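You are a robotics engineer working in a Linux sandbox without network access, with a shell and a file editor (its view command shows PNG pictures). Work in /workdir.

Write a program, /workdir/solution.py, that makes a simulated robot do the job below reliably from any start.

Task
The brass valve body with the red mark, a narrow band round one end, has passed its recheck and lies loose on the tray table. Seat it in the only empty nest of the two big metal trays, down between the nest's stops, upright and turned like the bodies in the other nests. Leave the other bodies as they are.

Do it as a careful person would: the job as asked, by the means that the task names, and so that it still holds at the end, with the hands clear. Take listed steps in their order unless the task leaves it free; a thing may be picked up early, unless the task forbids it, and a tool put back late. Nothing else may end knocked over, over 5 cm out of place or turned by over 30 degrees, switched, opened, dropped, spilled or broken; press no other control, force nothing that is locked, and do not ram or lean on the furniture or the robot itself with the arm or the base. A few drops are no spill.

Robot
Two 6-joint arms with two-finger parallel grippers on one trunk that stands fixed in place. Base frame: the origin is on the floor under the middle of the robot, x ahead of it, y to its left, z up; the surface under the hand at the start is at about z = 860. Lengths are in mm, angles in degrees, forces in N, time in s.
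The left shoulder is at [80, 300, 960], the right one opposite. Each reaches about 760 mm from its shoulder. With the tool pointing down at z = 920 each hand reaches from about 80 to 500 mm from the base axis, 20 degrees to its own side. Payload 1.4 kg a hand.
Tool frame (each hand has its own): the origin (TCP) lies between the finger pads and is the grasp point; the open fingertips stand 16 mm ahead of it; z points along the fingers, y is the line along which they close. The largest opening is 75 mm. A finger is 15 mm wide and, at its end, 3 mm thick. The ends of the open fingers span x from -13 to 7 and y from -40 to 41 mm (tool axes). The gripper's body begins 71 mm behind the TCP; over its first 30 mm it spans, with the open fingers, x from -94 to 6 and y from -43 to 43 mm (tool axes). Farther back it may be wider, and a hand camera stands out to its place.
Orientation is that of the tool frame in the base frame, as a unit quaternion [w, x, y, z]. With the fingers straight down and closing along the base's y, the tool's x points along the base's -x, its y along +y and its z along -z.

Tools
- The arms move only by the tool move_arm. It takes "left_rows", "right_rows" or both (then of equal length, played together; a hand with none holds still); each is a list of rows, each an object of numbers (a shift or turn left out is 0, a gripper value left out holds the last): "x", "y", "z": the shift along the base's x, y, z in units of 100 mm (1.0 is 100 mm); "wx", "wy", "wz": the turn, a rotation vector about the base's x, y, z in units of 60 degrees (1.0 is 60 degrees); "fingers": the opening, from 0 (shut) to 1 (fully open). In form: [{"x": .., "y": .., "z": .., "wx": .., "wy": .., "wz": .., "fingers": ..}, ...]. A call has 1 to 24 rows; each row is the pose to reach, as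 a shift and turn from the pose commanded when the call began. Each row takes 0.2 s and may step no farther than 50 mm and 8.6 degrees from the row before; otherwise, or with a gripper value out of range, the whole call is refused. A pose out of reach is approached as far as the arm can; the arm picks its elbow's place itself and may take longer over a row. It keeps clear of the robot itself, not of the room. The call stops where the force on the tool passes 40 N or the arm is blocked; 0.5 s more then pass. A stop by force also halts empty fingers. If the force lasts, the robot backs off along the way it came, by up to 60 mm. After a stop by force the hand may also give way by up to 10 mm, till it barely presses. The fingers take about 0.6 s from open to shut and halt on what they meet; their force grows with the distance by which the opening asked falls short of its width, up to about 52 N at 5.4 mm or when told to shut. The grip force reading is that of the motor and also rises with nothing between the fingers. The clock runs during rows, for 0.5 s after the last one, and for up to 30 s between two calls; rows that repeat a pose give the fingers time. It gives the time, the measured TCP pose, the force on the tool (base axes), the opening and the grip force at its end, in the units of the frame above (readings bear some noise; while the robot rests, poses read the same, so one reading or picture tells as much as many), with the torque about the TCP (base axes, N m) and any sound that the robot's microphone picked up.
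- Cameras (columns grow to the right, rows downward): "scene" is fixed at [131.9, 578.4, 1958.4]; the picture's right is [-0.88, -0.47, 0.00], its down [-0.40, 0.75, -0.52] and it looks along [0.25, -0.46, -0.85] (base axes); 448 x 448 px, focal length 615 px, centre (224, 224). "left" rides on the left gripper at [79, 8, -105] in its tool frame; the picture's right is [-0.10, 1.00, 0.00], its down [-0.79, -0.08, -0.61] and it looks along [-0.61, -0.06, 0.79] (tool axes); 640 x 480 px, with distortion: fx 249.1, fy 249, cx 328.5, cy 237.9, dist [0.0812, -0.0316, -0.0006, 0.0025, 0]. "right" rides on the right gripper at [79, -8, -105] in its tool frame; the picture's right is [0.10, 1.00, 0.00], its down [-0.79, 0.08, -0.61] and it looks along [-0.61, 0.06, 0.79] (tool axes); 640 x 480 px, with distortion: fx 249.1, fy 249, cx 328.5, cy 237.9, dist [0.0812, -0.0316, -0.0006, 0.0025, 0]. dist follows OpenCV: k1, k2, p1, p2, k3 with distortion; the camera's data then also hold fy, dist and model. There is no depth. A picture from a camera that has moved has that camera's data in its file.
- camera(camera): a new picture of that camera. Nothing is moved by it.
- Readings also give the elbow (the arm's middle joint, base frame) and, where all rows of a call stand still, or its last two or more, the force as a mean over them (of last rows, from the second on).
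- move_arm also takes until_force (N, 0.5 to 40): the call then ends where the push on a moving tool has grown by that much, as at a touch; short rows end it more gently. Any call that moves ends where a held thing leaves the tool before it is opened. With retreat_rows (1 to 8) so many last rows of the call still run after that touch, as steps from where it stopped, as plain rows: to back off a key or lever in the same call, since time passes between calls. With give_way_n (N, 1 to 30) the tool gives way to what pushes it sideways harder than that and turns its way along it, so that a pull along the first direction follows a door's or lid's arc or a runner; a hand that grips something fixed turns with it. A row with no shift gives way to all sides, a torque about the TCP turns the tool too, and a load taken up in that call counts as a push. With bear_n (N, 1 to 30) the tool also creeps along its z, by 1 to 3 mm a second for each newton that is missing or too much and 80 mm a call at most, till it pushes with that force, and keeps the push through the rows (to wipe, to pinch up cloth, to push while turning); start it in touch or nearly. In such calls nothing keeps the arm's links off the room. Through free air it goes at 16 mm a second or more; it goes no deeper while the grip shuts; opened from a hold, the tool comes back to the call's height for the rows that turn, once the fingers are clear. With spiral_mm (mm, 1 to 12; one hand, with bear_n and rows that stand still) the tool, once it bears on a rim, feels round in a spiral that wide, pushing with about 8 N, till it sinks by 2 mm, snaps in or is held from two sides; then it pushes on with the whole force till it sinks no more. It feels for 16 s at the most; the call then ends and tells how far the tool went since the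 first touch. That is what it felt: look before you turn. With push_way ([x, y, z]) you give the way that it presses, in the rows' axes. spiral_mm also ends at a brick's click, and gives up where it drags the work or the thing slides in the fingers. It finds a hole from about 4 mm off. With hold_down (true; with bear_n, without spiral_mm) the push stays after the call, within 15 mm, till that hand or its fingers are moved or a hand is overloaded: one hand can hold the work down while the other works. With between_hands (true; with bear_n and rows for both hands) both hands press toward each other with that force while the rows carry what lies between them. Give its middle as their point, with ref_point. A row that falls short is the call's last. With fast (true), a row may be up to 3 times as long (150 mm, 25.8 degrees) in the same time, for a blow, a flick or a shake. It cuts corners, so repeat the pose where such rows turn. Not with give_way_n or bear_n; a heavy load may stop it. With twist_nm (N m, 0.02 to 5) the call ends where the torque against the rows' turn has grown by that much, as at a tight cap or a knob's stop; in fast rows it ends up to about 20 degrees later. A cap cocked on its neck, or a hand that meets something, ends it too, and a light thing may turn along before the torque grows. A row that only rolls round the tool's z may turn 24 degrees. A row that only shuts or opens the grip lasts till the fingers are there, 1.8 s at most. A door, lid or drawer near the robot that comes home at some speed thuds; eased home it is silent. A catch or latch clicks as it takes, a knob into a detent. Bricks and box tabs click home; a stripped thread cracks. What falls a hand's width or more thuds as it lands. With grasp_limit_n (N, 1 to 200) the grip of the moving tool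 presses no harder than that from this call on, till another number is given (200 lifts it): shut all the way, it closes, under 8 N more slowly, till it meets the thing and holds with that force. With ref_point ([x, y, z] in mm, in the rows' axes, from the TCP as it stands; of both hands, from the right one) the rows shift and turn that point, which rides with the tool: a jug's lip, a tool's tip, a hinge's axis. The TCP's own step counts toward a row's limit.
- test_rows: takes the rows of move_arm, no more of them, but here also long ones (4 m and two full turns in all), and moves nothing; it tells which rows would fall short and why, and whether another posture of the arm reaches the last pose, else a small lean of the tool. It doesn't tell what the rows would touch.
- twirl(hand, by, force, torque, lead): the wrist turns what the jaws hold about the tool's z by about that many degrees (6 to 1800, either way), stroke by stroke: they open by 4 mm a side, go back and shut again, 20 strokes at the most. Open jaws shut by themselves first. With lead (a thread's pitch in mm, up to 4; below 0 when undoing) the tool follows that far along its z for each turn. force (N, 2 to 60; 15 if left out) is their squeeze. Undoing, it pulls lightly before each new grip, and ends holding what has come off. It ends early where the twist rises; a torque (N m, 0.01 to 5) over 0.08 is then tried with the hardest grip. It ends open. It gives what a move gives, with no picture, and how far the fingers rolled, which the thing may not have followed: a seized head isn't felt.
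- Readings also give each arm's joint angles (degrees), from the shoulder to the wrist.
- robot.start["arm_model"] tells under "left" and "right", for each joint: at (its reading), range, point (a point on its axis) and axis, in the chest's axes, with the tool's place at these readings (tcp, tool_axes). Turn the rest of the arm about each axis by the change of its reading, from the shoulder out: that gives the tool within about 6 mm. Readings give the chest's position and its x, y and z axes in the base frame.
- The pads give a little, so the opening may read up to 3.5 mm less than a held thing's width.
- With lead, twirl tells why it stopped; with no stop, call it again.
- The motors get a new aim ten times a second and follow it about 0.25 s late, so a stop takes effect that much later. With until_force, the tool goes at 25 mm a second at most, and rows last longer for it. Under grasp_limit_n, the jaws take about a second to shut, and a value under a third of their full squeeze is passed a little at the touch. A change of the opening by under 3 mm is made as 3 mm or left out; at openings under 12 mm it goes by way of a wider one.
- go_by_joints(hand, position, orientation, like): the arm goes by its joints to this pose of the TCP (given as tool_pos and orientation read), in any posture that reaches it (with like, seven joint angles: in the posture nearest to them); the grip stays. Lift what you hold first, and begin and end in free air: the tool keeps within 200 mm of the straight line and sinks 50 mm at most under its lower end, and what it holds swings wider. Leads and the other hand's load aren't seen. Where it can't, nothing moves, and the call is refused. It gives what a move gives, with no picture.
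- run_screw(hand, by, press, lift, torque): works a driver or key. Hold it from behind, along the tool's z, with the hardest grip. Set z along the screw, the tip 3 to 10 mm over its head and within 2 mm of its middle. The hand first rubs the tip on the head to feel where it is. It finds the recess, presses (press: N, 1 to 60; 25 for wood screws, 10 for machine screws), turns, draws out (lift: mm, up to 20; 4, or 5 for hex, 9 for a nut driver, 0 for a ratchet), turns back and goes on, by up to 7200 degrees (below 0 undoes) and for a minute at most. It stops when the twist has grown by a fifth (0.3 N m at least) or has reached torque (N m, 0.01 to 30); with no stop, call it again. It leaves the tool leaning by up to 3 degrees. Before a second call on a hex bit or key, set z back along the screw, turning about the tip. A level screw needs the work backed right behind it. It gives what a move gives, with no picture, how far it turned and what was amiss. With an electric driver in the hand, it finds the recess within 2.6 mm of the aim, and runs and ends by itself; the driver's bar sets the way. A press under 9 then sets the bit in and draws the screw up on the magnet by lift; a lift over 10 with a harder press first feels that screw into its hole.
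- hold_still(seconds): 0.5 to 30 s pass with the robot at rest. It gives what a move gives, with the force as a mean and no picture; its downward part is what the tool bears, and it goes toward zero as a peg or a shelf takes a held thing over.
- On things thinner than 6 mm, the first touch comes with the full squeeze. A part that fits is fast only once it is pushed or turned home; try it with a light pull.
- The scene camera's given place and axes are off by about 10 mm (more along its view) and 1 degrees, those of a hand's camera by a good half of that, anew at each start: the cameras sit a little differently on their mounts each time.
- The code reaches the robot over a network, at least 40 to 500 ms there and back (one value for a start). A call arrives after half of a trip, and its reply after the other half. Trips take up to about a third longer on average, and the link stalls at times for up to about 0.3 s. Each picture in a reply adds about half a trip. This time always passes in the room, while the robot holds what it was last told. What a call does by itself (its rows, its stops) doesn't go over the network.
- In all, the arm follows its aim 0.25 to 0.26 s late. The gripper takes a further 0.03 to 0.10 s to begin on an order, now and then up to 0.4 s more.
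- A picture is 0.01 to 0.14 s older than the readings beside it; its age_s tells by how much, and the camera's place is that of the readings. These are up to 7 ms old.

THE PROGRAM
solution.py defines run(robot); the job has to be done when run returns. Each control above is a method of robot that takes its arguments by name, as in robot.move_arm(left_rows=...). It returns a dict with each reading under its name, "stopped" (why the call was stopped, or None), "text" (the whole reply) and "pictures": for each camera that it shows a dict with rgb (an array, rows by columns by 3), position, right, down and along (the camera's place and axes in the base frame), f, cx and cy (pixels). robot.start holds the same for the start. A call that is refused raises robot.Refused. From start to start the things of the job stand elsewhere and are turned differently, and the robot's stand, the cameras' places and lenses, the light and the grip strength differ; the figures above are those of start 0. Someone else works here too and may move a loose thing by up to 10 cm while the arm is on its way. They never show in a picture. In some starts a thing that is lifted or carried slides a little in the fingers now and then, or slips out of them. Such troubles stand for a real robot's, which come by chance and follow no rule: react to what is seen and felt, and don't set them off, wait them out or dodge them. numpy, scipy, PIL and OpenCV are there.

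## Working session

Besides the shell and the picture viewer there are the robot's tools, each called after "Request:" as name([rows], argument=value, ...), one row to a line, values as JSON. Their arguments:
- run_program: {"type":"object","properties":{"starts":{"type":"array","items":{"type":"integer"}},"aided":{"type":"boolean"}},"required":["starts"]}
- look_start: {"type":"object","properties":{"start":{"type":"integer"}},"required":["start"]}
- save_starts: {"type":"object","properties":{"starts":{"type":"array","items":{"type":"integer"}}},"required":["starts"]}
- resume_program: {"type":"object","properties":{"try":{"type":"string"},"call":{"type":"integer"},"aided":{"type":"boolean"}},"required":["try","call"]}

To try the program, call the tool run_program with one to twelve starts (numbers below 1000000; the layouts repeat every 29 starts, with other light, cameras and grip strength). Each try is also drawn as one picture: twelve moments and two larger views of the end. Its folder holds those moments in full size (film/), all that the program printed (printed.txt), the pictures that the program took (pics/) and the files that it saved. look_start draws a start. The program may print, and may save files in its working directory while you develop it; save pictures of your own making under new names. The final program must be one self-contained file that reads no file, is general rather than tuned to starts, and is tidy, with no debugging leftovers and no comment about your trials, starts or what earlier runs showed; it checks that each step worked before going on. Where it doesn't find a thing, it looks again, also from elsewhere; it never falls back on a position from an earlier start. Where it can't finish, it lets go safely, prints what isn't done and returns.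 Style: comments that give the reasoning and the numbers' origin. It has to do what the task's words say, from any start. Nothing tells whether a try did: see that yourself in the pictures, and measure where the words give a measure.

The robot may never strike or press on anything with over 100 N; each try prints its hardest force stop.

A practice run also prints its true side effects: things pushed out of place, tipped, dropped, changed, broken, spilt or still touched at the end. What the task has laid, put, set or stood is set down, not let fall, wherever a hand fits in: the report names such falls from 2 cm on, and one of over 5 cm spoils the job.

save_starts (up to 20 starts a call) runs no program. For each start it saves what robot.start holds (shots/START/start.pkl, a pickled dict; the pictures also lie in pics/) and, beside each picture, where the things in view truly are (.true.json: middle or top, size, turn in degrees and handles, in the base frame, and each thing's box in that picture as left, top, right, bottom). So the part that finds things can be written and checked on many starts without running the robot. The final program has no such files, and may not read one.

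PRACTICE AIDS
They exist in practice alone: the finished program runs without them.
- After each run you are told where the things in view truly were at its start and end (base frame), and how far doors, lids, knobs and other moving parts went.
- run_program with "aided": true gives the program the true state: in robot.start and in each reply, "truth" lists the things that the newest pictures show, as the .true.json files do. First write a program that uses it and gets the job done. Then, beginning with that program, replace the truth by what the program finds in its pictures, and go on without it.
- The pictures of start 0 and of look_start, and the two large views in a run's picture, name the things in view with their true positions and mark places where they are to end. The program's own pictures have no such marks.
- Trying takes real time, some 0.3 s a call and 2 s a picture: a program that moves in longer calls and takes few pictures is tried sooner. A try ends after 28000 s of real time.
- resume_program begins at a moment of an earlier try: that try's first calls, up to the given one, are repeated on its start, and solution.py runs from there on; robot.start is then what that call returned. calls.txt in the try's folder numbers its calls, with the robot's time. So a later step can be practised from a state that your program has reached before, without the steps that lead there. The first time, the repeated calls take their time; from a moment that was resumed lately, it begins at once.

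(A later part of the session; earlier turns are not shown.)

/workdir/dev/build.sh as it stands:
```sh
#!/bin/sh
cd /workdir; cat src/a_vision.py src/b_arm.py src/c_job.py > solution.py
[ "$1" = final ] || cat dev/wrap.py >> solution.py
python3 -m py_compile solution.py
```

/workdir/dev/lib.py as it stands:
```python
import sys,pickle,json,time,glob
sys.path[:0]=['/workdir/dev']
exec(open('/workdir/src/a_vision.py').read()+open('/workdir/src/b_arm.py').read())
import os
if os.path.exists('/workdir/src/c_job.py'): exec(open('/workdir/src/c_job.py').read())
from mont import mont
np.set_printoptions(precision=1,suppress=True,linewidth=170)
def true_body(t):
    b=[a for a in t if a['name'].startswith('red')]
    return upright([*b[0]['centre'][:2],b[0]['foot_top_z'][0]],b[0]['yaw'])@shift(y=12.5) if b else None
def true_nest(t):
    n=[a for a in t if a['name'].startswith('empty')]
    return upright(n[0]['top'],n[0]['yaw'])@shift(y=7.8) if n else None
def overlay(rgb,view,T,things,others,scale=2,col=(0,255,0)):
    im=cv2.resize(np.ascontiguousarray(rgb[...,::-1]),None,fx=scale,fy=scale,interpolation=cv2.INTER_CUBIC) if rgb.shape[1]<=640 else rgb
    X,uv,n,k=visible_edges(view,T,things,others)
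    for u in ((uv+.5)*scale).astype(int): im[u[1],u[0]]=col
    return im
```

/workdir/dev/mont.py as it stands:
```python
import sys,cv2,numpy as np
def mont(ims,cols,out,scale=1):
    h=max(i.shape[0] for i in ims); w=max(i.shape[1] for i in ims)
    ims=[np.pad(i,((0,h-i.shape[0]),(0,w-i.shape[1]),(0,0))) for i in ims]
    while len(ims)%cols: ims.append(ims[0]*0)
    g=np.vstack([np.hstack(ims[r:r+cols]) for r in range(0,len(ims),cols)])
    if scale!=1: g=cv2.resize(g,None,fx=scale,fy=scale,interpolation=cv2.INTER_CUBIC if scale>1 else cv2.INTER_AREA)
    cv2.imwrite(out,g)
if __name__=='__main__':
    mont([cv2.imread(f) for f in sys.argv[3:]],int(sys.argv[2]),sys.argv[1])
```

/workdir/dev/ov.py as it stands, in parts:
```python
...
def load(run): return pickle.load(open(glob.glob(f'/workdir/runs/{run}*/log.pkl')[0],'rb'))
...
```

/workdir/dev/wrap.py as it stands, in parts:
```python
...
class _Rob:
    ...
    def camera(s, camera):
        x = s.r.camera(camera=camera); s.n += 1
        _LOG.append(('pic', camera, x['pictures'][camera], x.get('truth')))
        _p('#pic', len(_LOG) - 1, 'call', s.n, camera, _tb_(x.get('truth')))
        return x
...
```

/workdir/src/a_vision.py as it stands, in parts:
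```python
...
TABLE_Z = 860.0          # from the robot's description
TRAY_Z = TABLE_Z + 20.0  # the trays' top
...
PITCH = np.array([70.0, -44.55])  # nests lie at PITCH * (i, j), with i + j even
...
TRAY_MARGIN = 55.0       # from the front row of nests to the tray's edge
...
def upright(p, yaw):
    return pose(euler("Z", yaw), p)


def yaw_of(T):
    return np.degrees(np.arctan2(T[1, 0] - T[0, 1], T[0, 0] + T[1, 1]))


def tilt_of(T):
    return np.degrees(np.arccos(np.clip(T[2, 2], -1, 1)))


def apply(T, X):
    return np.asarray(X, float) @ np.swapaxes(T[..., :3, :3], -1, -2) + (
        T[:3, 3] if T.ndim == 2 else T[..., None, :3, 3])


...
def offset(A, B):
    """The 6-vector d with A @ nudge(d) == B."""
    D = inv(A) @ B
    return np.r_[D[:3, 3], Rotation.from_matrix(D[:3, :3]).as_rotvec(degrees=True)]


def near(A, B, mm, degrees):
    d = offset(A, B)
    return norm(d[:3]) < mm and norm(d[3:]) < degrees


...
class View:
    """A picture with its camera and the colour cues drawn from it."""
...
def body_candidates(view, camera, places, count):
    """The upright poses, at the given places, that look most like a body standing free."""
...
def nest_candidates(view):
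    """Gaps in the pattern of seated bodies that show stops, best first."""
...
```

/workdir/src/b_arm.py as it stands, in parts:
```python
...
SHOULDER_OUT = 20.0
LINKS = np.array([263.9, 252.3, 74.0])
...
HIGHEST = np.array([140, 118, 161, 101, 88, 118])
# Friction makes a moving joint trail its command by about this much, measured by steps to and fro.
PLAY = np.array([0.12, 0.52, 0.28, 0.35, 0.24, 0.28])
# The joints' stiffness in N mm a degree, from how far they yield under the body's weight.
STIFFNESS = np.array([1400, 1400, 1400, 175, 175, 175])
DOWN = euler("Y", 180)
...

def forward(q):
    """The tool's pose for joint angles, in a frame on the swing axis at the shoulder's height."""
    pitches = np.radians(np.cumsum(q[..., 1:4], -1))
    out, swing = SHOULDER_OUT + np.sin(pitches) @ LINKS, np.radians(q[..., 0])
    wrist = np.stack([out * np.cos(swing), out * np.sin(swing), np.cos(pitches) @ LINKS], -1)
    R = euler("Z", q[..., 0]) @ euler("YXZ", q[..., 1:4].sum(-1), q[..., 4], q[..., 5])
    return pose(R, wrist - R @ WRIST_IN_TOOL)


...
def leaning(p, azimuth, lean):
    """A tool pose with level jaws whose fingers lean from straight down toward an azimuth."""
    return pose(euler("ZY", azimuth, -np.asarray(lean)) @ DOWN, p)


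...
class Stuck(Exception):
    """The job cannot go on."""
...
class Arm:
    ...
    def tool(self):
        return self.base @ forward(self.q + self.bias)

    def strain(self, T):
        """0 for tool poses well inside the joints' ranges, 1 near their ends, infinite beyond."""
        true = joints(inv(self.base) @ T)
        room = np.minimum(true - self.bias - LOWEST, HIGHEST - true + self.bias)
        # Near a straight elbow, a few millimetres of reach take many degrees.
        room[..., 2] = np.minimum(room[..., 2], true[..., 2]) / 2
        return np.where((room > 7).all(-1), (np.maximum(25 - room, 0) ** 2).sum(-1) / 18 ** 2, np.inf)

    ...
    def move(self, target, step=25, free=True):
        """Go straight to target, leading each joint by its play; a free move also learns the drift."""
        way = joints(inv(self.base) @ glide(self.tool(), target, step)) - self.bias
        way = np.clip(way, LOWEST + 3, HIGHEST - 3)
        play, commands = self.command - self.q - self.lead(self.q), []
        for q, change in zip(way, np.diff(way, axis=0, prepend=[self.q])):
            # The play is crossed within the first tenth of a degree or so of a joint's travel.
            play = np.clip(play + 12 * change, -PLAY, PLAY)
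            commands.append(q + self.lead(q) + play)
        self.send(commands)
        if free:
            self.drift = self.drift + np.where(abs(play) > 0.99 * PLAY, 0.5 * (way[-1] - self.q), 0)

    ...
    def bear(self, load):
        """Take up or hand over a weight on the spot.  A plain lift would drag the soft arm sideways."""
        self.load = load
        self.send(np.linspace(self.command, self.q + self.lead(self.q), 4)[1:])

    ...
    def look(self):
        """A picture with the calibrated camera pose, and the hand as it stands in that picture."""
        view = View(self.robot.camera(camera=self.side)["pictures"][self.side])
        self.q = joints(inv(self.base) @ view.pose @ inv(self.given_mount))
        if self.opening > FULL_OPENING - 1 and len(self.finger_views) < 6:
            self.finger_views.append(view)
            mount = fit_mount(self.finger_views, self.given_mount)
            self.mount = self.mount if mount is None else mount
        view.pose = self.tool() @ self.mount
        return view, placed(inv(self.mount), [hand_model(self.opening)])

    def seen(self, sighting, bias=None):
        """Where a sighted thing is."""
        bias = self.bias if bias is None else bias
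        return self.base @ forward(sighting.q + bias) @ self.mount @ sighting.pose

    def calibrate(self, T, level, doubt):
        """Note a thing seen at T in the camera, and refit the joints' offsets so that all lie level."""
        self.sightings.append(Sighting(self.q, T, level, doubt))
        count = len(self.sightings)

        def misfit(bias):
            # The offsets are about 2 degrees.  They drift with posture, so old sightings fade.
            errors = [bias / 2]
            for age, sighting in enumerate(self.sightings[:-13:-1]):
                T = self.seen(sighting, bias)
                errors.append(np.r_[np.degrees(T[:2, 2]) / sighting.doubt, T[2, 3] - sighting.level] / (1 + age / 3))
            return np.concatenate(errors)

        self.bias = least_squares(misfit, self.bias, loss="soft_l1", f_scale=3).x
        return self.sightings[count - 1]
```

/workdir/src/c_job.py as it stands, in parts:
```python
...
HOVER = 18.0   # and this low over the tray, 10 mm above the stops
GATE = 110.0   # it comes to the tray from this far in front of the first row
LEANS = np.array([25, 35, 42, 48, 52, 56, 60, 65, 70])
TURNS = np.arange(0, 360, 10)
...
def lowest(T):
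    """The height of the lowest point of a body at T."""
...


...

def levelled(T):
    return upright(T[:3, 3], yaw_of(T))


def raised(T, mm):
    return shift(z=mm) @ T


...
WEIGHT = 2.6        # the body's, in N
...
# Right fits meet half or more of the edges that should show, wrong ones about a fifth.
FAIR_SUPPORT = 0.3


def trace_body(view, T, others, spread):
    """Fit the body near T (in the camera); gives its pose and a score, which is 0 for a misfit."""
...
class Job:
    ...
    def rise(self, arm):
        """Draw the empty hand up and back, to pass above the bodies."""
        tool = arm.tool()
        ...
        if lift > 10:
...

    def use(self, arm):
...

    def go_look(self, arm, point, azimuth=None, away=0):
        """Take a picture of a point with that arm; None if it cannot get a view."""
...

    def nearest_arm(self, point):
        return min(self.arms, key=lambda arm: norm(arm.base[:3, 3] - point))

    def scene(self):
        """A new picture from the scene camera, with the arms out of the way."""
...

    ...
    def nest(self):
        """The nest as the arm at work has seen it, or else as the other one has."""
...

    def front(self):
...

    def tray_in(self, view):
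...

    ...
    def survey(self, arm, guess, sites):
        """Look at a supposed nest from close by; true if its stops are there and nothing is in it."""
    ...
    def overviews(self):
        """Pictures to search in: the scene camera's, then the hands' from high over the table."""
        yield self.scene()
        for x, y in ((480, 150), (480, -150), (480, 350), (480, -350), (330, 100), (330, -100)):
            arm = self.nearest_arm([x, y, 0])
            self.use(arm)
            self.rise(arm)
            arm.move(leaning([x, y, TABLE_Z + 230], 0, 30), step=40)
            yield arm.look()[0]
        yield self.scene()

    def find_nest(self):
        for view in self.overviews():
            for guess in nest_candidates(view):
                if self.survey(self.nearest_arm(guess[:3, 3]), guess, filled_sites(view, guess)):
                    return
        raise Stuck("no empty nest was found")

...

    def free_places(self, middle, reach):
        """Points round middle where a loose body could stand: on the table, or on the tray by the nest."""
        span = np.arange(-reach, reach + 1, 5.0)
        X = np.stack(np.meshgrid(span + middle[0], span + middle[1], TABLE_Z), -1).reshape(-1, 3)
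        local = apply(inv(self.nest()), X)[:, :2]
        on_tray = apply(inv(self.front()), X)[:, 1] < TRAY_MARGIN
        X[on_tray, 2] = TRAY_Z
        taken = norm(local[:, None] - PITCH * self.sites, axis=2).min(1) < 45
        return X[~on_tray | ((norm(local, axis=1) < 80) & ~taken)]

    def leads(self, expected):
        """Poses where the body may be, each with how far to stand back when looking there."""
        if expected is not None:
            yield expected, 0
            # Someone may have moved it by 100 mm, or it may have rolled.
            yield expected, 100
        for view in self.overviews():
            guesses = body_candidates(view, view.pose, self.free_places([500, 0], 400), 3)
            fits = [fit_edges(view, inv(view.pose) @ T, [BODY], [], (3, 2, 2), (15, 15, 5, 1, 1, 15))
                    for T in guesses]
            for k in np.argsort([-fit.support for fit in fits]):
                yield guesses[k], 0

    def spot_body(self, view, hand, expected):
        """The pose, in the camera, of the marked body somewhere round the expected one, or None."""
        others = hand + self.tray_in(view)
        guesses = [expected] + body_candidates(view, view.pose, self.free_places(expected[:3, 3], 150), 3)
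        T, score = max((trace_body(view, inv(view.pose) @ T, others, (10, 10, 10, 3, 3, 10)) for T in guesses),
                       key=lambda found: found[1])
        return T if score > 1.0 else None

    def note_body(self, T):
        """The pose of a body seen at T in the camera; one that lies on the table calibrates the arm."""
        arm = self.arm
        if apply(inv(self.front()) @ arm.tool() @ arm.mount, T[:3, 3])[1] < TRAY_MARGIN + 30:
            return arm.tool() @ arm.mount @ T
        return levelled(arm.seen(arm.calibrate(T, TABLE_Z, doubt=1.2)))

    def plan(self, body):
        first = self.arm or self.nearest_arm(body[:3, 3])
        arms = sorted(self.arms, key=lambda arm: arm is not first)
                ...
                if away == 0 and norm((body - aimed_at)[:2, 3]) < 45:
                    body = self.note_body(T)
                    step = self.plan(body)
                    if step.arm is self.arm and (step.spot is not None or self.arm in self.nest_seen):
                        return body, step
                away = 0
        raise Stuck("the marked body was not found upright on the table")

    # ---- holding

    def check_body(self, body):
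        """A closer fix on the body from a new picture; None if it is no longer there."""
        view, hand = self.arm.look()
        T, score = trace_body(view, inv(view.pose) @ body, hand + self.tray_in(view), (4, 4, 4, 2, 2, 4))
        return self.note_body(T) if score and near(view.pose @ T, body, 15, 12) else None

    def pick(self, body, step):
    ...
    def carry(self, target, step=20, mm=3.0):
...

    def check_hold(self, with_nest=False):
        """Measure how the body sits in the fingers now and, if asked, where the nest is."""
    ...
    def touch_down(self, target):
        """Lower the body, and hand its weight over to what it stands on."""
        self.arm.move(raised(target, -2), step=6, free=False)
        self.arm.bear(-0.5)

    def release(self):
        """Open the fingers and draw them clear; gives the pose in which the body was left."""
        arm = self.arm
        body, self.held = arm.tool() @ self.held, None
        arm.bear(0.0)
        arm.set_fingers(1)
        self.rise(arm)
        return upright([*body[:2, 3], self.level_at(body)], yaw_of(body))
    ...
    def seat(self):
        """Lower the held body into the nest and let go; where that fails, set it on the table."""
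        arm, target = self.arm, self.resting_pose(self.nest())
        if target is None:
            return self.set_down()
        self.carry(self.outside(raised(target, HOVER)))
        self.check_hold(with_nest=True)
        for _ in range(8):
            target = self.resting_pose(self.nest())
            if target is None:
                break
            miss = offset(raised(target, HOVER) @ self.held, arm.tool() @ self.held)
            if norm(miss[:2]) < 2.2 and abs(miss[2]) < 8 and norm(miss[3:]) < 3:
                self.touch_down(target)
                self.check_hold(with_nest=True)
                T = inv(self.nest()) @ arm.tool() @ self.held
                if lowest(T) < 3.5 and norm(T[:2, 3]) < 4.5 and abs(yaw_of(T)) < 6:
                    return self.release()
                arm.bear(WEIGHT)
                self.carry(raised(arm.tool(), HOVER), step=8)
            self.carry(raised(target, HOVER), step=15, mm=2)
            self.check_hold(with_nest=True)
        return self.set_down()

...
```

```bash
cd /workdir; python3 - <<'E'
import re
p='src/b_arm.py'; s=open(p).read()
s=s.replace('''# Friction makes a moving joint trail its command by about this much, measured by steps to and fro.
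PLAY = np.array([0.12, 0.52, 0.28, 0.35, 0.24, 0.28])
''','''# Friction makes a moving joint trail its command by about this much, measured by steps to and
# fro with the wrist 300 mm out.  The shoulder's friction grows with the arm's leverage.
PLAY = np.array([0.14, 0.5, 0.33, 0.35, 0.24, 0.28])
''')
s=s.replace('''def forward(q):
    """The tool's pose for joint angles, in a frame on the swing axis at the shoulder's height."""
    pitches = np.radians(np.cumsum(q[..., 1:4], -1))
    out, swing = SHOULDER_OUT + np.sin(pitches) @ LINKS, np.radians(q[..., 0])
    wrist = np.stack([out * np.cos(swing), out * np.sin(swing), np.cos(pitches) @ LINKS], -1)
''','''def wrist_at(q):
    """How far out from the swing axis the wrist is, and how far above the shoulder."""
    pitches = np.radians(np.cumsum(q[..., 1:4], -1))
    return SHOULDER_OUT + np.sin(pitches) @ LINKS, np.cos(pitches) @ LINKS


def forward(q):
    """The tool's pose for joint angles, in a frame on the swing axis at the shoulder's height."""
    (out, up), swing = wrist_at(q), np.radians(q[..., 0])
    wrist = np.stack([out * np.cos(swing), out * np.sin(swing), up], -1)
''')
s=s.replace('''            play = np.clip(play + 12 * change, -PLAY, PLAY)
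''','''            most = PLAY * [1, wrist_at(q)[0] / 300, 1, 1, 1, 1]
            play = np.clip(play + 12 * change, -most, most)
''')
s=s.replace("abs(play) > 0.99 * PLAY","abs(play) > 0.99 * most")
s=s.replace('''        count = len(self.sightings)
''','').replace("return self.sightings[count - 1]","return self.sightings[-1]")
open(p,'w').write(s)

p='src/c_job.py'; s=open(p).read()
s=s.replace('''def levelled(T):
    return upright(T[:3, 3], yaw_of(T))
''','''def levelled(T):
    """That pose with its tilt taken out about the upright port, where the fingers hold."""
    return upright(apply(T, PORT) - PORT, yaw_of(T))
''')
s=s.replace('''LEANS = np.array''','''PORT = np.array([0, 0, 42.0])
LEANS = np.array''',1)
s=s.replace('''    def nearest_arm(self, point):
        return min(self.arms, key=lambda arm: norm(arm.base[:3, 3] - point))
''','''    def arms_for(self, point):
        """The arms, the nearer one first; the one at work stays first unless it is much farther."""
        return sorted(self.arms, key=lambda arm: norm(arm.base[:3, 3] - point) - 150 * (arm is self.arm))
''')
s=s.replace('''        yield self.scene()
        for x, y in ((480, 150), (480, -150), (480, 350), (480, -350), (330, 100), (330, -100)):
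            arm = self.nearest_arm([x, y, 0])
            self.use(arm)
            self.rise(arm)
            arm.move(leaning([x, y, TABLE_Z + 230], 0, 30), step=40)
            yield arm.look()[0]
        yield self.scene()
''','''        for x, y in ((430, 150), (430, -150), (300, 200), (300, -200), (430, 380), (430, -380)):
            yield self.scene()
            self.use(self.arms_for([x, y, 0])[0])
            self.arm.move(leaning([x, y, TABLE_Z + 230], 0, 20), step=40)
            yield self.arm.look()[0]
''').replace("Pictures to search in: the scene camera's, then the hands' from high over the table.","Pictures to search in: by turns the scene camera's, and a hand's from high over the table.")
s=s.replace("self.survey(self.nearest_arm(guess[:3, 3]), guess","self.survey(self.arms_for(guess[:3, 3])[0], guess")
a=s.index("    def free_places"); b=s.index("    # ---- holding")
s=s[:a]+'''    def free_places(self, middle, reach):
        """Points round middle where a loose body could stand: on the table, or on the tray by the nest."""
        span = np.arange(-reach, reach + 1, 5.0)
        X = np.stack(np.meshgrid(span + middle[0], span + middle[1], TABLE_Z), -1).reshape(-1, 3)
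        on_tray = apply(inv(self.front()), X)[:, 1] < TRAY_MARGIN
        X[on_tray, 2] = TRAY_Z
        return X[~on_tray | (self.near_nest(X, 80) & self.near_nest(middle, 130) & ~self.is_taken(X))]

    def near_nest(self, X, mm):
        return norm(apply(inv(self.nest()), X)[..., :2], axis=-1) < mm

    def is_taken(self, X):
        """Whether points lie at one of the bodies that must be left alone."""
        return norm(apply(inv(self.nest()), X)[..., None, :2] - PITCH * self.sites, axis=-1).min(-1) < 35

    def leads(self, expected):
        """Points where the body may be, likeliest first."""
        if expected is not None:
            yield expected[:3, 3]
        for view in self.overviews():
            places = self.free_places([450, 0, 0], 400)
            for _ in range(2):
                for guess in body_candidates(view, view.pose, places, 1):
                    yield guess[:3, 3]
                    places = places[norm(places - guess[:3, 3], axis=1) > 70]
        yield self.nest()[:3, 3]

    def spot_body(self, arm, point, azimuth=None, away=0, guesses=()):
        """Look at a point; gives the pose, in the camera, of the marked body round there, or None."""
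        looked = self.go_look(arm, point, azimuth, away)
        if looked is None:
            return None
        view, hand = looked
        others = hand + self.tray_in(view)
        for guess in [*guesses, *body_candidates(view, view.pose, self.free_places(point, 150), 5)]:
            T, score = trace_body(view, inv(view.pose) @ guess, others, (10, 10, 10, 3, 3, 10))
            if score > SURE_SCORE and not self.is_taken((view.pose @ T)[:3, 3]):
                return T
        return None

    def note_body(self, T):
        """The pose of a body seen at T in the camera; one that lies on the table calibrates the arm."""
        arm = self.arm
        body = arm.camera() @ T
        if tilt_of(body) > 10 or (inv(self.front()) @ body)[1, 3] < TRAY_MARGIN + 30:
            return body
        return levelled(arm.seen(arm.calibrate(T, TABLE_Z, doubt=1.2)))

    def plan(self, body):
        return plan(self.arms_for(body[:3, 3]), levelled(body), levelled(self.nest()), self.sites)

    def find_body(self, expected):
        """The body's pose and the next step, once the arm for that step has seen it from close by."""
        for point in self.leads(expected):
            for _ in range(4):
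                # From well back, the picture also takes in a body that was moved by 100 mm.
                T = self.spot_body(self.arms_for(point)[0], point, away=90)
                if T is None:
                    break
                body = self.note_body(T)
                point, step = body[:3, 3], self.plan(body)
                if step.spot is None and step.arm not in self.nest_seen:
                    if not self.survey(step.arm, self.nest(), self.sites):
                        raise Stuck("the other arm cannot see the nest")
                T = self.spot_body(step.arm, point, yaw_of(body) + step.turn, guesses=[body])
                if T is not None and near(self.arm.camera() @ T, body, 45, 30):
                    body = self.note_body(T)
                    step = self.plan(body)
                    if step.arm is self.arm and (step.spot is not None or self.arm in self.nest_seen):
                        return body, step
        raise Stuck("it was not found upright on the table")

'''+s[b:]
s=s.replace('''FAIR_SUPPORT = 0.3
''','''FAIR_SUPPORT = 0.3
SURE_SCORE = 1.2  # support and overlap together: 1.3 and more where the body was truly found
''')
s=s.replace('''        """Lower the body, and hand its weight over to what it stands on."""
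        self.arm.move(raised(target, -2), step=6, free=False)
''','''        """Lower the body, and hand its weight over to what it stands on.

        Going too deep would bend the soft wrist and slide the body, so the last steps are short.
        """
        for height in (10, 6, 3):
            if self.arm.tool()[2, 3] > target[2, 3] + height + 2:
                self.arm.move(raised(target, height), step=6)
        for _ in range(2):
            if self.arm.tool()[2, 3] > target[2, 3] + 1:
                self.arm.move(raised(target, -1), step=6, free=False)
''')
s=s.replace('''                if lowest(T) < 3.5 and norm(T[:2, 3]) < 4.5 and abs(yaw_of(T)) < 6:
                    return self.release()
                arm.bear(WEIGHT)
                self.carry(raised(arm.tool(), HOVER), step=8)
            self.carry(raised(target, HOVER), step=15, mm=2)
            self.check_hold(with_nest=True)
''','''                if lowest(T) < 3.5 and norm(T[:2, 3]) < 4 and abs(yaw_of(T)) < 6:
                    return self.release()
                arm.bear(WEIGHT)
                arm.move(raised(arm.tool(), 10), step=8)
            self.carry(raised(target, HOVER), step=15, mm=2)
            self.check_hold(with_nest=True)
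''')
open(p,'w').write(s)
p='src/b_arm.py'; s=open(p).read()
s=s.replace('''    def strain(self, T):''','''    def camera(self):
        return self.tool() @ self.mount

    def strain(self, T):''').replace("view.pose = self.tool() @ self.mount","view.pose = self.camera()")
open(p,'w').write(s)
E
cat dev/test_scene.py dev/test_nest.py; dev/build.sh
```

```text
import sys,pickle,json,time,glob
sys.path[:0]=['src','dev']
from a_vision import *
np.set_printoptions(precision=1,suppress=True,linewidth=170)
ids=sorted(int(p.split('/')[1]) for p in glob.glob('shots/*'))
if len(sys.argv)>1: ids=[i for i in ids if i>=int(sys.argv[1])]
for i in ids:
    s=pickle.load(open(f'shots/{i}/start.pkl','rb')); t=json.load(open(f'shots/{i}/pics/000_scene.true.json'))['things']
    t0=time.time(); v=View(s['pictures']['scene'])
    b=[a for a in t if a['name'].startswith('red')][0]; n=[a for a in t if a['name'].startswith('empty')][0]
    B=upright([*b['centre'][:2],860],b['yaw'])@shift(y=12.5); N=upright(n['top'],n['yaw'])@shift(y=7.8)
    c=nest_candidates(v); nest,sites=c[0]
    g=np.stack(np.meshgrid(np.arange(200,850,5.),np.arange(-450,400,5.),TABLE_Z),-1).reshape(-1,3)
    g=g[apply(inv(nest),g)[:,1]>60]
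    bc=body_candidates(v,v.pose,g,3)
    fits=[fit_edges(v,inv(v.pose)@x,[Thing(MARKED_BODY,np.eye(4))],[],(3,2,2),(15,15,5,1,1,15)) for x in bc]
    print(i,len(find_ports(v)),'nest',offset(N,nest)[[0,1,5]],[round(float(stops_contrast(v,x[None])[0]),2) for x,_ in c],len(sites),np.min(sites,0),np.max(sites,0),'body',offset(B,bc[0])[[0,1,5]],[(round(offset(B,v.pose@f.pose)[5]),round(float(f.support),2)) for f in fits],round(time.time()-t0,1))
import sys,pickle,json,time,glob
sys.path[:0]=['src','dev']
import a_vision
from a_vision import *
np.set_printoptions(precision=0,suppress=True,linewidth=170)
ids=sorted(int(p.split('/')[1]) for p in glob.glob('shots/*'))
if len(sys.argv)>1: ids=[int(a) for a in sys.argv[1:]]
for i in ids:
    s=pickle.load(open(f'shots/{i}/start.pkl','rb')); t=json.load(open(f'shots/{i}/pics/000_scene.true.json'))['things']
    t0=time.time(); v=View(s['pictures']['scene'])
    n=[a for a in t if a['name'].startswith('empty')]
    if not n: print(i,'no nest in view'); continue
    n=n[0];N=upright(n['top'],n['yaw'])@shift(y=7.8)
    c=nest_candidates(v)
    print(i,i%29,len(find_ports(v)),[offset(N,x)[[0,1,5]] for x,_ in c[:2]],a_vision.DBG,round(time.time()-t0,1))
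```

```bash
cd /workdir; cat > dev/test_scene.py <<'E'
exec(open('/workdir/dev/lib.py').read())
ids=sorted(int(p.split('/')[1]) for p in glob.glob('shots/*'))
if len(sys.argv)>1: ids=[int(a) for a in sys.argv[1:]]
for i in ids:
    s=pickle.load(open(f'shots/{i}/start.pkl','rb')); t=json.load(open(f'shots/{i}/pics/000_scene.true.json'))['things']
    t0=time.time(); v=View(s['pictures']['scene'])
    B,N=true_body(t),true_nest(t)
    if B is None or N is None: print(i,'not in view'); continue
    c=nest_candidates(v)
    g=np.stack(np.meshgrid(np.arange(50,850,5.),np.arange(-400,400,5.),TABLE_Z),-1).reshape(-1,3)
    g=g[apply(inv(N),g)[:,1]>55]
    out=[]
    for _ in range(2):
        for x in body_candidates(v,v.pose,g,1):
            out.append((x[:2,3]-B[:2,3]).round()); g=g[norm(g-x[:3,3],axis=1)>70]
    print(i,'B',B[:2,3].round(),round(yaw_of(B)),'nest',offset(N,c[0])[[0,1,5]].round(),'body',out,round(time.time()-t0,1))
E
python3 dev/test_scene.py
```

```text
0 B [436. -33.] -179 nest [-9.  4.  1.] body [array([ -1., -17.])] 0.4
1 B [450. -56.] 47 nest [ -5. -29.   1.] body [array([ 15., -19.])] 0.3
2 B [461. -71.] -55 nest [-2. -8.  2.] body [array([ 9., -9.])] 0.4
3 B [ 459. -120.] 67 nest [ 8. 13. -0.] body [array([-4., 20.])] 0.4
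4 B [436. -25.] -139 nest [ 0. -7.  0.] body [array([14., -5.]), array([ 89., 210.])] 0.6
5 B [429.  22.] 78 nest [-19.   4.  -0.] body [array([ 6., -7.])] 0.3
6 B [488. -38.] 72 nest [12. -2. -1.] body [array([ 7., 18.])] 0.4
7 B [431.  21.] 175 nest [ 3. 11. -0.] body [array([-1.,  9.])] 0.3
8 B [ 373. -143.] -155 nest [ 7. 13.  1.] body [array([-8., -7.])] 0.4
9 B [501. -86.] -154 nest [-27.  -3.  -1.] body [array([  9., -29.])] 0.4
10 B [533. -67.] -78 nest [-5. -4.  0.] body [array([ 7., -3.])] 0.3
11 B [ 352. -100.] -116 nest [-7. -6.  0.] body [array([  3., -10.])] 0.3
12 B [393.  69.] -41 nest [ -1. -39.   1.] body [array([ 42., -24.])] 0.4
13 B [516. -30.] 98 nest [-7. -3.  0.] body [array([ -1., -10.])] 0.3
14 B [410.  76.] -60 nest [ 48. -17.   0.] body [array([ 5., 29.])] 0.3
15 B [450. -13.] 22 nest [33.  9.  1.] body [array([-10.,  28.])] 0.3
16 B [506. -33.] -113 nest [ 39. -12.   1.] body [array([14., 43.])] 0.3
17 B [457.  14.] -81 nest [  4. -14.   0.] body [array([18., 11.])] 0.3
18 B [490.  63.] 109 nest [3. 1. 1.] body [array([-10.,  12.]), array([  85., -183.])] 0.4
19 B [458. -66.] -124 nest [-2. -2. -1.] body [array([ 2., -9.])] 0.4
20 B [ 445. -157.] 140 nest [-7. 16.  1.] body [array([-15., -23.])] 0.4
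21 B [394.  44.] -170 nest [11. -1. -0.] body [array([-9., 11.])] 0.3
22 B [ 507. -170.] 36 nest [-17.   8.   0.] body [array([  3., -15.]), array([243.,  95.])] 0.3
23 B [397. -45.] 106 nest [11. -7.  1.] body [array([18., 15.])] 0.4
24 B [442.  -2.] 10 nest [11.  6. -1.] body [array([-17.,   2.])] 0.3
25 B [499. 137.] 2 nest [-23.  32.   0.] body [array([-34., -17.])] 0.3
26 B [402. -23.] 59 nest [-3. -2. -0.] body [array([3., 3.])] 0.4
27 B [470.  60.] -168 nest [ 0. -4.  0.] body [array([ 5., 20.])] 0.2
28 B [ 626. -137.] -35 nest [ -7. -19.   0.] body [array([14., -3.]), array([-421., -253.])] 0.3
29 B [436. -33.] -179 nest [-5.  1. -0.] body [array([ 9., -7.]), array([189., -87.])] 0.3
30 B [450. -56.] 47 nest [29. -7.  0.] body [array([10., 26.])] 0.3
33 B [436. -25.] -139 nest [-6.  4.  1.] body [array([-6., -5.])] 0.3
34 B [429.  22.] 78 nest [-37.  14.  -0.] body [array([-19., -27.])] 0.3
36 B [431.  21.] 175 nest [ 2. 14.  1.] body [array([-21.,  14.]), array([ 194., -221.])] 0.3
38 B [501. -86.] -154 nest [-17. -32.   1.] body [array([ 39., -24.])] 0.4
41 B [393.  69.] -41 nest [ 17. -13.   1.] body [array([ 7., 16.])] 0.2
44 B [450. -13.] 22 nest [-6.  3.  1.] body [array([ -5., -17.])] 0.4
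47 B [490.  63.] 109 nest [-37.  -7.   1.] body [array([  5., -38.])] 0.3
50 B [394.  44.] -170 nest [ 1. -0.  0.] body [array([ 1., 11.])] 0.2
51 B [ 507. -170.] 36 nest [-2. -4.  2.] body [array([33., -0.]), array([-137.,  -60.])] 0.3
54 B [499. 137.] 2 nest [ -7. -16.  -0.] body [array([11., -7.])] 0.4
57 B [ 626. -137.] -35 nest [-10.  16.  -1.] body [array([-11., -18.]), array([-261.,  497.])] 0.5
59 B [450. -56.] 47 nest [ 4. 24.  0.] body [array([-25.,  -9.])] 0.4
70 B [393.  69.] -41 nest [-11.  -3.   1.] body [array([ -8., -14.])] 0.2
76 B [490.  63.] 109 nest [10. -7. -0.] body [array([ 5., 12.])] 0.3
80 B [ 507. -170.] 36 nest [  4. -15.   0.] body [array([ 8., 15.])] 0.3
86 B [ 626. -137.] -35 nest [10. -6.  0.] body [array([-6.,  7.]), array([-271.,  452.])] 0.5
99 B [393.  69.] -41 nest [-11.   7.   1.] body [array([-3., -4.])] 0.2
115 B [ 626. -137.] -35 nest [12. -2. -0.] body [array([-16.,   7.])] 0.2
```

Request:
run_program(starts=[0,7,1,22], aided=true)

```text
start 0: the program ran to its end; ended at 147 s after 72 calls; force stops 0; side effects: none; picture: runs/011_start0/film.png
truly, at the start (base frame, mm): red-marked valve body middle [436.0, -21.0, 885.0], turned -179.0 degrees; empty tray nest top [691.0, 61.0, 880.0], turned 90.0 degrees; brass valve body middle [696.0, -218.0, 905.0], turned 92.0 degrees; brass valve body middle [696.0, -401.0, 905.0], turned 90.0 degrees; brass valve body middle [740.0, -331.0, 905.0], turned 91.0 degrees; brass valve body middle [696.0, -78.0, 905.0], turned 91.0 degrees; brass valve body middle [740.0, -149.0, 905.0], turned 89.0 degrees; brass valve body middle [740.0, 131.0, 905.0], turned 92.0 degrees; brass valve body middle [740.0, -472.0, 905.0], turned 89.0 degrees; brass valve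 body middle [696.0, -542.0, 905.0], turned 88.0 degrees; brass valve body middle [785.0, -219.0, 905.0], turned 88.0 degrees; brass valve body middle [785.0, -401.0, 905.0], turned 92.0 degrees; brass valve body middle [830.0, -332.0, 905.0], turned 91.0 degrees; brass valve body middle [785.0, -80.0, 905.0], turned 89.0 degrees; brass valve body middle [740.0, -9.0, 905.0], turned 91.0 degrees; brass valve body middle [785.0, 61.0, 905.0], turned 91.0 degrees
truly, at the end (base frame, mm): red-marked valve body middle [696.0, 61.0, 905.0], turned 90.0 degrees; empty tray nest top [691.0, 61.0, 880.0], turned 90.0 degrees; brass valve body middle [696.0, -401.0, 905.0], turned 90.0 degrees; brass valve body middle [696.0, -218.0, 905.0], turned 92.0 degrees; brass valve body middle [696.0, -542.0, 905.0], turned 88.0 degrees; brass valve body middle [740.0, -331.0, 905.0], turned 91.0 degrees
The marked body is seated in the nest.
picks 2 pics 20 ['SEATED True [ 0.6 -1.4  0.3  0.2 -0.4 -0.4]']

start 7: the program ran to its end; ended at 97 s after 50 calls; force stops 0; side effects: none; picture: runs/011_start7/film.png
truly, at the start (base frame, mm): red-marked valve body middle [432.0, 33.0, 885.0], turned 175.0 degrees; empty tray nest top [691.0, -39.0, 880.0], turned 90.0 degrees; brass valve body middle [696.0, -318.0, 905.0], turned 92.0 degrees; brass valve body middle [696.0, -178.0, 905.0], turned 91.0 degrees; brass valve body middle [740.0, -249.0, 905.0], turned 89.0 degrees; brass valve body middle [696.0, -501.0, 905.0], turned 90.0 degrees; brass valve body middle [740.0, -431.0, 905.0], turned 91.0 degrees; brass valve body middle [785.0, -319.0, 905.0], turned 88.0 degrees; brass valve body middle [740.0, -109.0, 905.0], turned 91.0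 degrees; brass valve body middle [785.0, -180.0, 905.0], turned 89.0 degrees; brass valve body middle [740.0, 31.0, 905.0], turned 92.0 degrees; brass valve body middle [830.0, -250.0, 905.0], turned 88.0 degrees; brass valve body middle [785.0, -501.0, 905.0], turned 92.0 degrees; brass valve body middle [740.0, -572.0, 905.0], turned 89.0 degrees; brass valve body middle [830.0, -432.0, 905.0], turned 91.0 degrees
truly, at the end (base frame, mm): red-marked valve body middle [696.0, -43.0, 905.0], turned 90.0 degrees; empty tray nest top [691.0, -39.0, 880.0], turned 90.0 degrees; brass valve body middle [696.0, -318.0, 905.0], turned 92.0 degrees; brass valve body middle [696.0, -501.0, 905.0], turned 90.0 degrees
The marked body is seated in the nest.
picks 1 pics 13 ['SEATED True [-2.7 -1.   0.1 -0.1 -0.2 -0.1]']

start 1: the program ran to its end; ended at 78 s after 39 calls; force stops 0; side effects: none; picture: runs/011_start1/film.png
truly, at the start (base frame, mm): red-marked valve body middle [459.0, -65.0, 885.0], turned 47.0 degrees; empty tray nest top [741.0, 11.0, 880.0], turned 90.0 degrees; brass valve body middle [746.0, -268.0, 905.0], turned 92.0 degrees; brass valve body middle [746.0, -451.0, 905.0], turned 90.0 degrees; brass valve body middle [746.0, -128.0, 905.0], turned 91.0 degrees; brass valve body middle [790.0, -199.0, 905.0], turned 89.0 degrees; brass valve body middle [835.0, -269.0, 905.0], turned 88.0 degrees; brass valve body middle [790.0, -522.0, 905.0], turned 89.0 degrees; brass valve body middle [790.0, 81.0, 905.0], turned 92.0 degrees; brass valve body middle [746.0, -592.0, 905.0], turned 88.0 degrees
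truly, at the end (base frame, mm): red-marked valve body middle [747.0, 15.0, 905.0], turned 93.0 degrees; empty tray nest top [741.0, 11.0, 880.0], turned 90.0 degrees
The marked body is seated in the nest.
picks 1 pics 12 ['SEATED True [ 2.8 -2.3  0.1  0.3  0.2  2.2]']

start 22: the program ran to its end; ended at 388 s after 171 calls; force stops 1, the hardest at 40 N; side effects: none; picture: runs/011_start22/film.png
truly, at the start (base frame, mm): red-marked valve body middle [514.0, -180.0, 885.0], turned 36.0 degrees; empty tray nest top [658.0, 108.0, 880.0], turned 135.0 degrees; brass valve body middle [643.0, 192.0, 905.0], turned 137.0 degrees; brass valve body middle [707.0, 254.0, 905.0], turned 134.0 degrees; brass valve body middle [724.0, 174.0, 905.0], turned 136.0 degrees; brass valve body middle [770.0, 318.0, 905.0], turned 134.0 degrees; brass valve body middle [787.0, 237.0, 905.0], turned 136.0 degrees; brass valve body middle [742.0, 93.0, 905.0], turned 136.0 degrees; brass valve body middle [805.0, 156.0, 905.0], turned 135.0 degrees; brass valve body middle [833.0, 381.0, 905.0], turned 134.0 degrees; brass valve body middle [850.0, 300.0, 905.0], turned 137.0 degrees
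truly, at the end (base frame, mm): red-marked valve body middle [563.0, -157.0, 885.0], turned 32.0 degrees; empty tray nest top [658.0, 108.0, 880.0], turned 135.0 degrees; brass valve body middle [643.0, 192.0, 905.0], turned 137.0 degrees
Starting over: stopped in row 6 (left hand): the held thing left the tool; the commanded pose is now the measured one
Starting over: stopped in row 2 (right hand): the force on the tool passed its limit at 40 N (the readings are from after the stop); the commanded pose is now the measured one
Not done: the marked body is not seated; row 1 steps farther than a row can; nothing moved
Not done: the hands are not clear; row 1 steps farther than a row can; nothing moved
picks 1 pics 38 []
```

```bash
cd /workdir; cut -c1-220 runs/011_start22/trace.txt | grep -v "score 0.0" | head -150
```

```text
  move l [398.1 297.4 970.6] [-0.6  0.3] err [-0.6 -0.2 -0.8] 0.3 q [-0. 24. 63. 92.  0.  0.] drift [ 0.   0.  -0.1 -0.   0.   0. ] w 74.9 F [-2.3, 0.1, -0.7] 
  move l [300. 380. 990.] [18. 15.] err [ 0.8 -0.5 -0.4] 0.3 q [18. -8. 96. 78.  0.  1.] drift [ 0.1 -0.  -0.1  0.1 -0.  -0. ] w 74.9 F [4.5, 1.9, 3.4] 
  move r [ 396.3 -299.7  970.6] [ 0.5 -0.1] err [-1.5  0.5 -1.5] 0.4 q [ 0. 24. 64. 92.  0. -0.] drift [ 0.   0.  -0.2  0.   0.   0. ] w 74.9 F [-2.3, 0.5, -1.5] 
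  move r [ 300. -380.  990.] [-18.  15.] err [ 1.6 -0.7  0.5] 0.2 q [-19.  -8.  95.  78.  -0.  -1.] drift [ 0.  -0.1 -0.1  0.1  0.1  0.1] w 74.9 F [0.6, 0.3, 0.2] 
#pic 4 call 5 scene ([514.0, -180.0, 885.0], 36.0, 0)
  move l [550.1 123.6 990. ] [-19.8  40. ] err [ 0.7  0.9 -0.9] 0.3 q [-20.  29.  59.  52.  -0.  -0.] drift [ 0.   0.  -0.3  0.3 -0.   0. ] w 74.9 F [-3.3, 2.4, -0.8] 
#pic 6 call 7 left ([514.0, -180.0, 885.0], 36.0, 0)
  tray 7 sup 0.59 steel 0.88 moved [ 7.1 -3.7 12.  -2.   1.7 -2.1] sites 5
  tray 8 sup 0.59 steel 0.88 moved [-27.9  -3.7  12.   -2.    1.7  -2.1] sites 5
  tray 9 sup 0.59 steel 0.89 moved [42.  -3.8 12.  -2.   1.7 -2.1] sites 5
  tray 10 sup 0.59 steel 0.88 moved [  7.1 -33.7  12.   -2.    1.7  -2.1] sites 5
  tray 11 sup 0.59 steel 0.89 moved [ 7.1 26.2 12.  -2.   1.7 -2.1] sites 5
  calib [ 0.  -0.   0.6  1.8  0.6 -0.5] mount [ 5.4  3.2 -8.5  1.  -0.2  0.2] seen [643.6  92.8 879.9] 132.8 tilt 0.1
  move l [300. 380. 990.] [18. 15.] err [0.5 0.3 0.2] 0.3 q [18. -8. 95. 76. -0.  1.] drift [ 0.  -0.  -0.2  0.3 -0.  -0.1] w 74.9 F [3.9, 0.1, 2.5] 
#pic 13 call 9 scene ([514.0, -180.0, 885.0], 36.0, 0)
  move r [ 403.4 -212.2  970. ] [14.3 30. ] err [-0.6 -1.   0. ] 0.2 q [14.  0. 95. 55. -0. -0.] drift [ 0.2 -0.  -0.2  0.1  0.2  0.2] w 74.9 F [-4.6, -2.1, -1.2] 
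#pic 15 call 11 right ([514.0, -180.0, 885.0], 36.0, 0)
TEXT clock: 30.4
left_tool_pos: [308.7, 385.7, 993.4]
left_orientation: [0.148, -0.149, 0.977, 0.03]
left_ft_force: [3.7, 0.6, 1.3]
left_moment: [0.02, -0.03, 0.06]
left_gripper_width: 74.9
left_grasp_force: 0.0
left_joint angles: [-18.4, -8.3, 0.0, 108.7, 62.3, 90.5, -1.2]
left_elbow: [43.0, 294.1, 1220.8]
right_tool_pos: [231.4, -257.8, 971.1]
right_orientation: [0.261, -0.111, 0.959, 0.029]
right_ft_force: [0.6, -1.8, 1.0]
right_moment: [0.02, -0.05, 0.07]
right_gripper_width: 74.9
right_grasp_force: 0.0
right_joint angles: [14.2, -41.7, 0.0, 135.6, 55.7, 90.6, 0.8]
right_elbow: [-90.9, -337.9, 
  move r [ 172.7 -274.4  970. ] [12.8 30. ] err [58.7 16.6  1.1] 0.6 q [ 14. -42. 122.  70.   1.   1.] drift [-0.6 -7.4  1.2  6.4 -0.1 -0.2] w 74.9 F [0.6, -1.8, 1.0] 
#pic 22 call 13 right ([514.0, -180.0, 885.0], 36.0, 0)
TEXT clock: 36.4
left_tool_pos: [308.2, 385.6, 993.5]
left_orientation: [0.147, -0.149, 0.977, 0.03]
left_ft_force: [2.5, -0.2, 1.3]
left_moment: [0.07, -0.01, 0.04]
left_gripper_width: 74.9
left_grasp_force: 0.2
left_joint angles: [-18.5, -8.3, 0.0, 108.8, 62.3, 90.5, -1.2]
left_elbow: [43.0, 294.1, 1220.8]
right_tool_pos: [381.1, -34.9, 1077.0]
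right_orientation: [0.209, -0.04, 0.977, 0.006]
right_ft_force: [-5.3, -6.7, -7.5]
right_moment: [0.06, 0.01, 0.08]
right_gripper_width: 74.9
right_grasp_force: 0.1
right_joint angles: [42.0, 30.2, 0.0, 42.9, 87.5, 104.5, 34.7]
right_elbow: [174.0, -198.0,
  move r [ 430.  150. 1090.] [-0. 20.] err [ -48.9 -184.9  -13. ] 6.2 q [ 42.  30.  29. 101.  15.  35.] drift [  4.3   5.1 -12.    4.8   0.4   7.4] w 74.9 F [-5.3, -6.7, -7.5] 
#pic 29 call 15 right ([514.0, -180.0, 885.0], 36.0, 0)
TEXT clock: 38.2
left_tool_pos: [308.1, 385.6, 993.5]
left_orientation: [0.147, -0.149, 0.977, 0.03]
left_ft_force: [1.7, 0.6, 1.0]
left_moment: [0.02, -0.06, 0.05]
left_gripper_width: 74.9
left_grasp_force: 0.0
left_joint angles: [-18.5, -8.3, 0.0, 108.8, 62.3, 90.5, -1.2]
left_elbow: [43.0, 294.1, 1220.8]
right_tool_pos: [382.1, -49.1, 1079.0]
right_orientation: [0.207, -0.051, 0.977, -0.003]
right_ft_force: [-0.2, 1.3, 0.1]
right_moment: [0.07, 0.02, -0.02]
right_gripper_width: 74.9
right_grasp_force: 0.0
right_joint angles: [40.6, 28.5, 0.0, 45.1, 87.3, 104.6, 32.2]
right_elbow: [171.0, -205.0,
  move r [ 384.4 -205.7  970. ] [16.2 30. ] err [ -2.3 156.6 109. ] 12.4 q [ 41.  29.  31. 101.  15.  32.] drift [ -7.9 -10.9  21.7 -18.4  -6.9  -8.7] w 74.9 F [-0.2, 1.3, 0.1] 
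#pic 31 call 17 right ([514.0, -180.0, 885.0], 36.0, 0)
  body 32 score 1.64 sup 0.77 band 0.66 moved [-3.2 -7.4 -4.5  0.2  1.5 -0.1] at [ 501.8 -177.9  855.5] 35.9
  calib [-0.  -0.2 -0.4 -0.6  0.2  0.1] mount [-6.1 -6.5  2.8  0.6 -0.  -0.1] seen [ 507.8 -174.   860. ] 35.8 tilt 0.3
PLAN body [ 508. -174.  860.] 36 right turn 270 lean 56 nest
TEXT clock: 40.4
left_tool_pos: [308.0, 385.6, 993.4]
left_orientation: [0.147, -0.149, 0.977, 0.03]
left_ft_force: [2.6, 0.0, 0.6]
left_moment: [0.04, -0.03, 0.02]
left_gripper_width: 74.9
left_grasp_force: 0.2
left_joint angles: [-18.5, -8.3, 0.0, 108.8, 62.3, 90.5, -1.2]
left_elbow: [43.0, 294.1, 1220.8]
right_tool_pos: [382.0, -49.1, 1079.2]
right_orientation: [0.207, -0.051, 0.977, -0.003]
right_ft_force: [-0.6, 0.8, -1.9]
right_moment: [0.06, 0.01, -0.01]
right_gripper_width: 74.9
right_grasp_force: 0.1
right_joint angles: [40.6, 28.5, 0.0, 45.0, 87.3, 104.6, 32.2]
right_elbow: [171.0, -205.0
  move r [527.5  14.7 989.9] [34. 50.] err [-143.1  -62.3   93.2] 37.9 q [ 41.  29.  31. 101.  15.  32.] drift [-11.2  -9.6  36.8 -49.6 -14.3 -24.8] w 74.9 F [-0.6, 0.8, -1.9] 
#pic 34 call 19 right ([514.0, -180.0, 885.0], 36.0, 0)
  tray 35 sup 0.65 steel 0.78 moved [ -4.8 -14.5  -4.4  -0.2  -1.1   2. ] sites 13
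  tray 36 sup 0.65 steel 0.78 moved [-39.8 -14.6  -4.5  -0.2  -1.1   2. ] sites 13
  tray 37 sup 0.65 steel 0.78 moved [ 30.2 -14.7  -4.5  -0.2  -1.1   2. ] sites 13
  tray 38 sup 0.65 steel 0.78 moved [ -4.7 -44.4  -4.3  -0.2  -1.1   2. ] sites 13
  tray 39 sup 0.65 steel 0.78 moved [-4.8 15.3 -4.6 -0.2 -1.   2. ] sites 13
  calib [ 0.  -0.1 -0.5 -1.2  0.7  0.1] mount [-6.1 -6.5  2.8  0.6 -0.  -0.1] seen [663.9  99.3 879.1] 134.7 tilt 0.9
TEXT clock: 45.4
left_tool_pos: [307.9, 385.6, 993.4]
left_orientation: [0.147, -0.149, 0.977, 0.03]
left_ft_force: [3.0, 0.1, 1.0]
left_moment: [0.06, -0.04, 0.01]
left_gripper_width: 74.9
left_grasp_force: 0.2
left_joint angles: [-18.5, -8.4, 0.0, 108.8, 62.3, 90.5, -1.2]
left_elbow: [43.0, 294.1, 1220.8]
right_tool_pos: [380.8, -50.6, 1080.9]
right_orientation: [0.206, -0.049, 0.977, -0.003]
right_ft_force: [-1.4, -0.5, -2.8]
right_moment: [-0.01, -0.02, 0.03]
right_gripper_width: 74.9
right_grasp_force: 0.2
right_joint angles: [40.5, 28.5, 0.0, 44.5, 88.0, 104.5, 32.4]
right_elbow: [171.0, -205
  move r [ 492.5 -161.3  970. ] [-39.2  30. ] err [-106.1  113.   114.9] 44.5 q [ 41.  28.  31. 102.  15.  32.] drift [-20.1  -7.6  47.7 -59.6  -8.8 -11.8] w 74.9 F [-1.4, -0.5, -2.8] 
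#pic 41 call 21 right ([514.0, -180.0, 885.0], 36.0, 0)
  body 42 score 1.59 sup 0.72 band 0.55 moved [ 5.6 -4.2 -0.3  0.   0.2 -0.1] at [ 515.  -174.1  859.7] 35.7
  calib [ 0.  -0.1 -0.5 -1.1  0.7  0.1] mount [-6.1 -6.5  2.8  0.6 -0.  -0.1] seen [ 514.7 -174.5  859.9] 35.6 tilt 0.3
PLAN body [ 514.9 -174.4  859.9] 36 right turn 0 lean 25 (array([443.6, -20.6, 859.1]), 46)
TEXT clock: 47.6
left_tool_pos: [307.8, 385.6, 993.3]
left_orientation: [0.147, -0.149, 0.977, 0.03]
left_ft_force: [2.6, 0.4, 1.3]
left_moment: [0.03, -0.03, 0.03]
left_gripper_width: 74.9
left_grasp_force: 0.1
left_joint angles: [-18.5, -8.4, 0.0, 108.8, 62.3, 90.5, -1.2]
left_elbow: [43.0, 294.1, 1220.8]
right_tool_pos: [381.5, -48.9, 1082.0]
right_orientation: [0.209, -0.055, 0.976, -0.001]
right_ft_force: [-4.1, -3.4, -4.9]
right_moment: [0.06, 0.0, -0.06]
right_gripper_width: 74.9
right_grasp_force: 0.0
right_joint angles: [40.7, 28.5, 0.0, 44.3, 87.7, 104.5, 31.7]
right_elbow: [171.0, -205.0
  move r [ 514.9 -174.4  935.1] [35.6 25. ] err [-114.9  101.1  132.9] 25.1 q [38. 22. 46. 91. 15. 22.] drift [-31.8  -2.2  54.9 -72.2 -21.  -32.9] w 74.9 F [4.5, 4.4, 4.2] 
TEXT clock: 50.9
left_tool_pos: [307.7, 385.6, 993.3]
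left_orientation: [0.147, -0.149, 0.977, 0.03]
left_ft_force: [2.6, -0.2, 0.8]
left_moment: [0.07, 0.02, 0.02]
left_gripper_width: 74.9
left_grasp_force: 0.1
left_joint angles: [-18.5, -8.4, 0.0, 108.9, 62.3, 90.5, -1.2]
```

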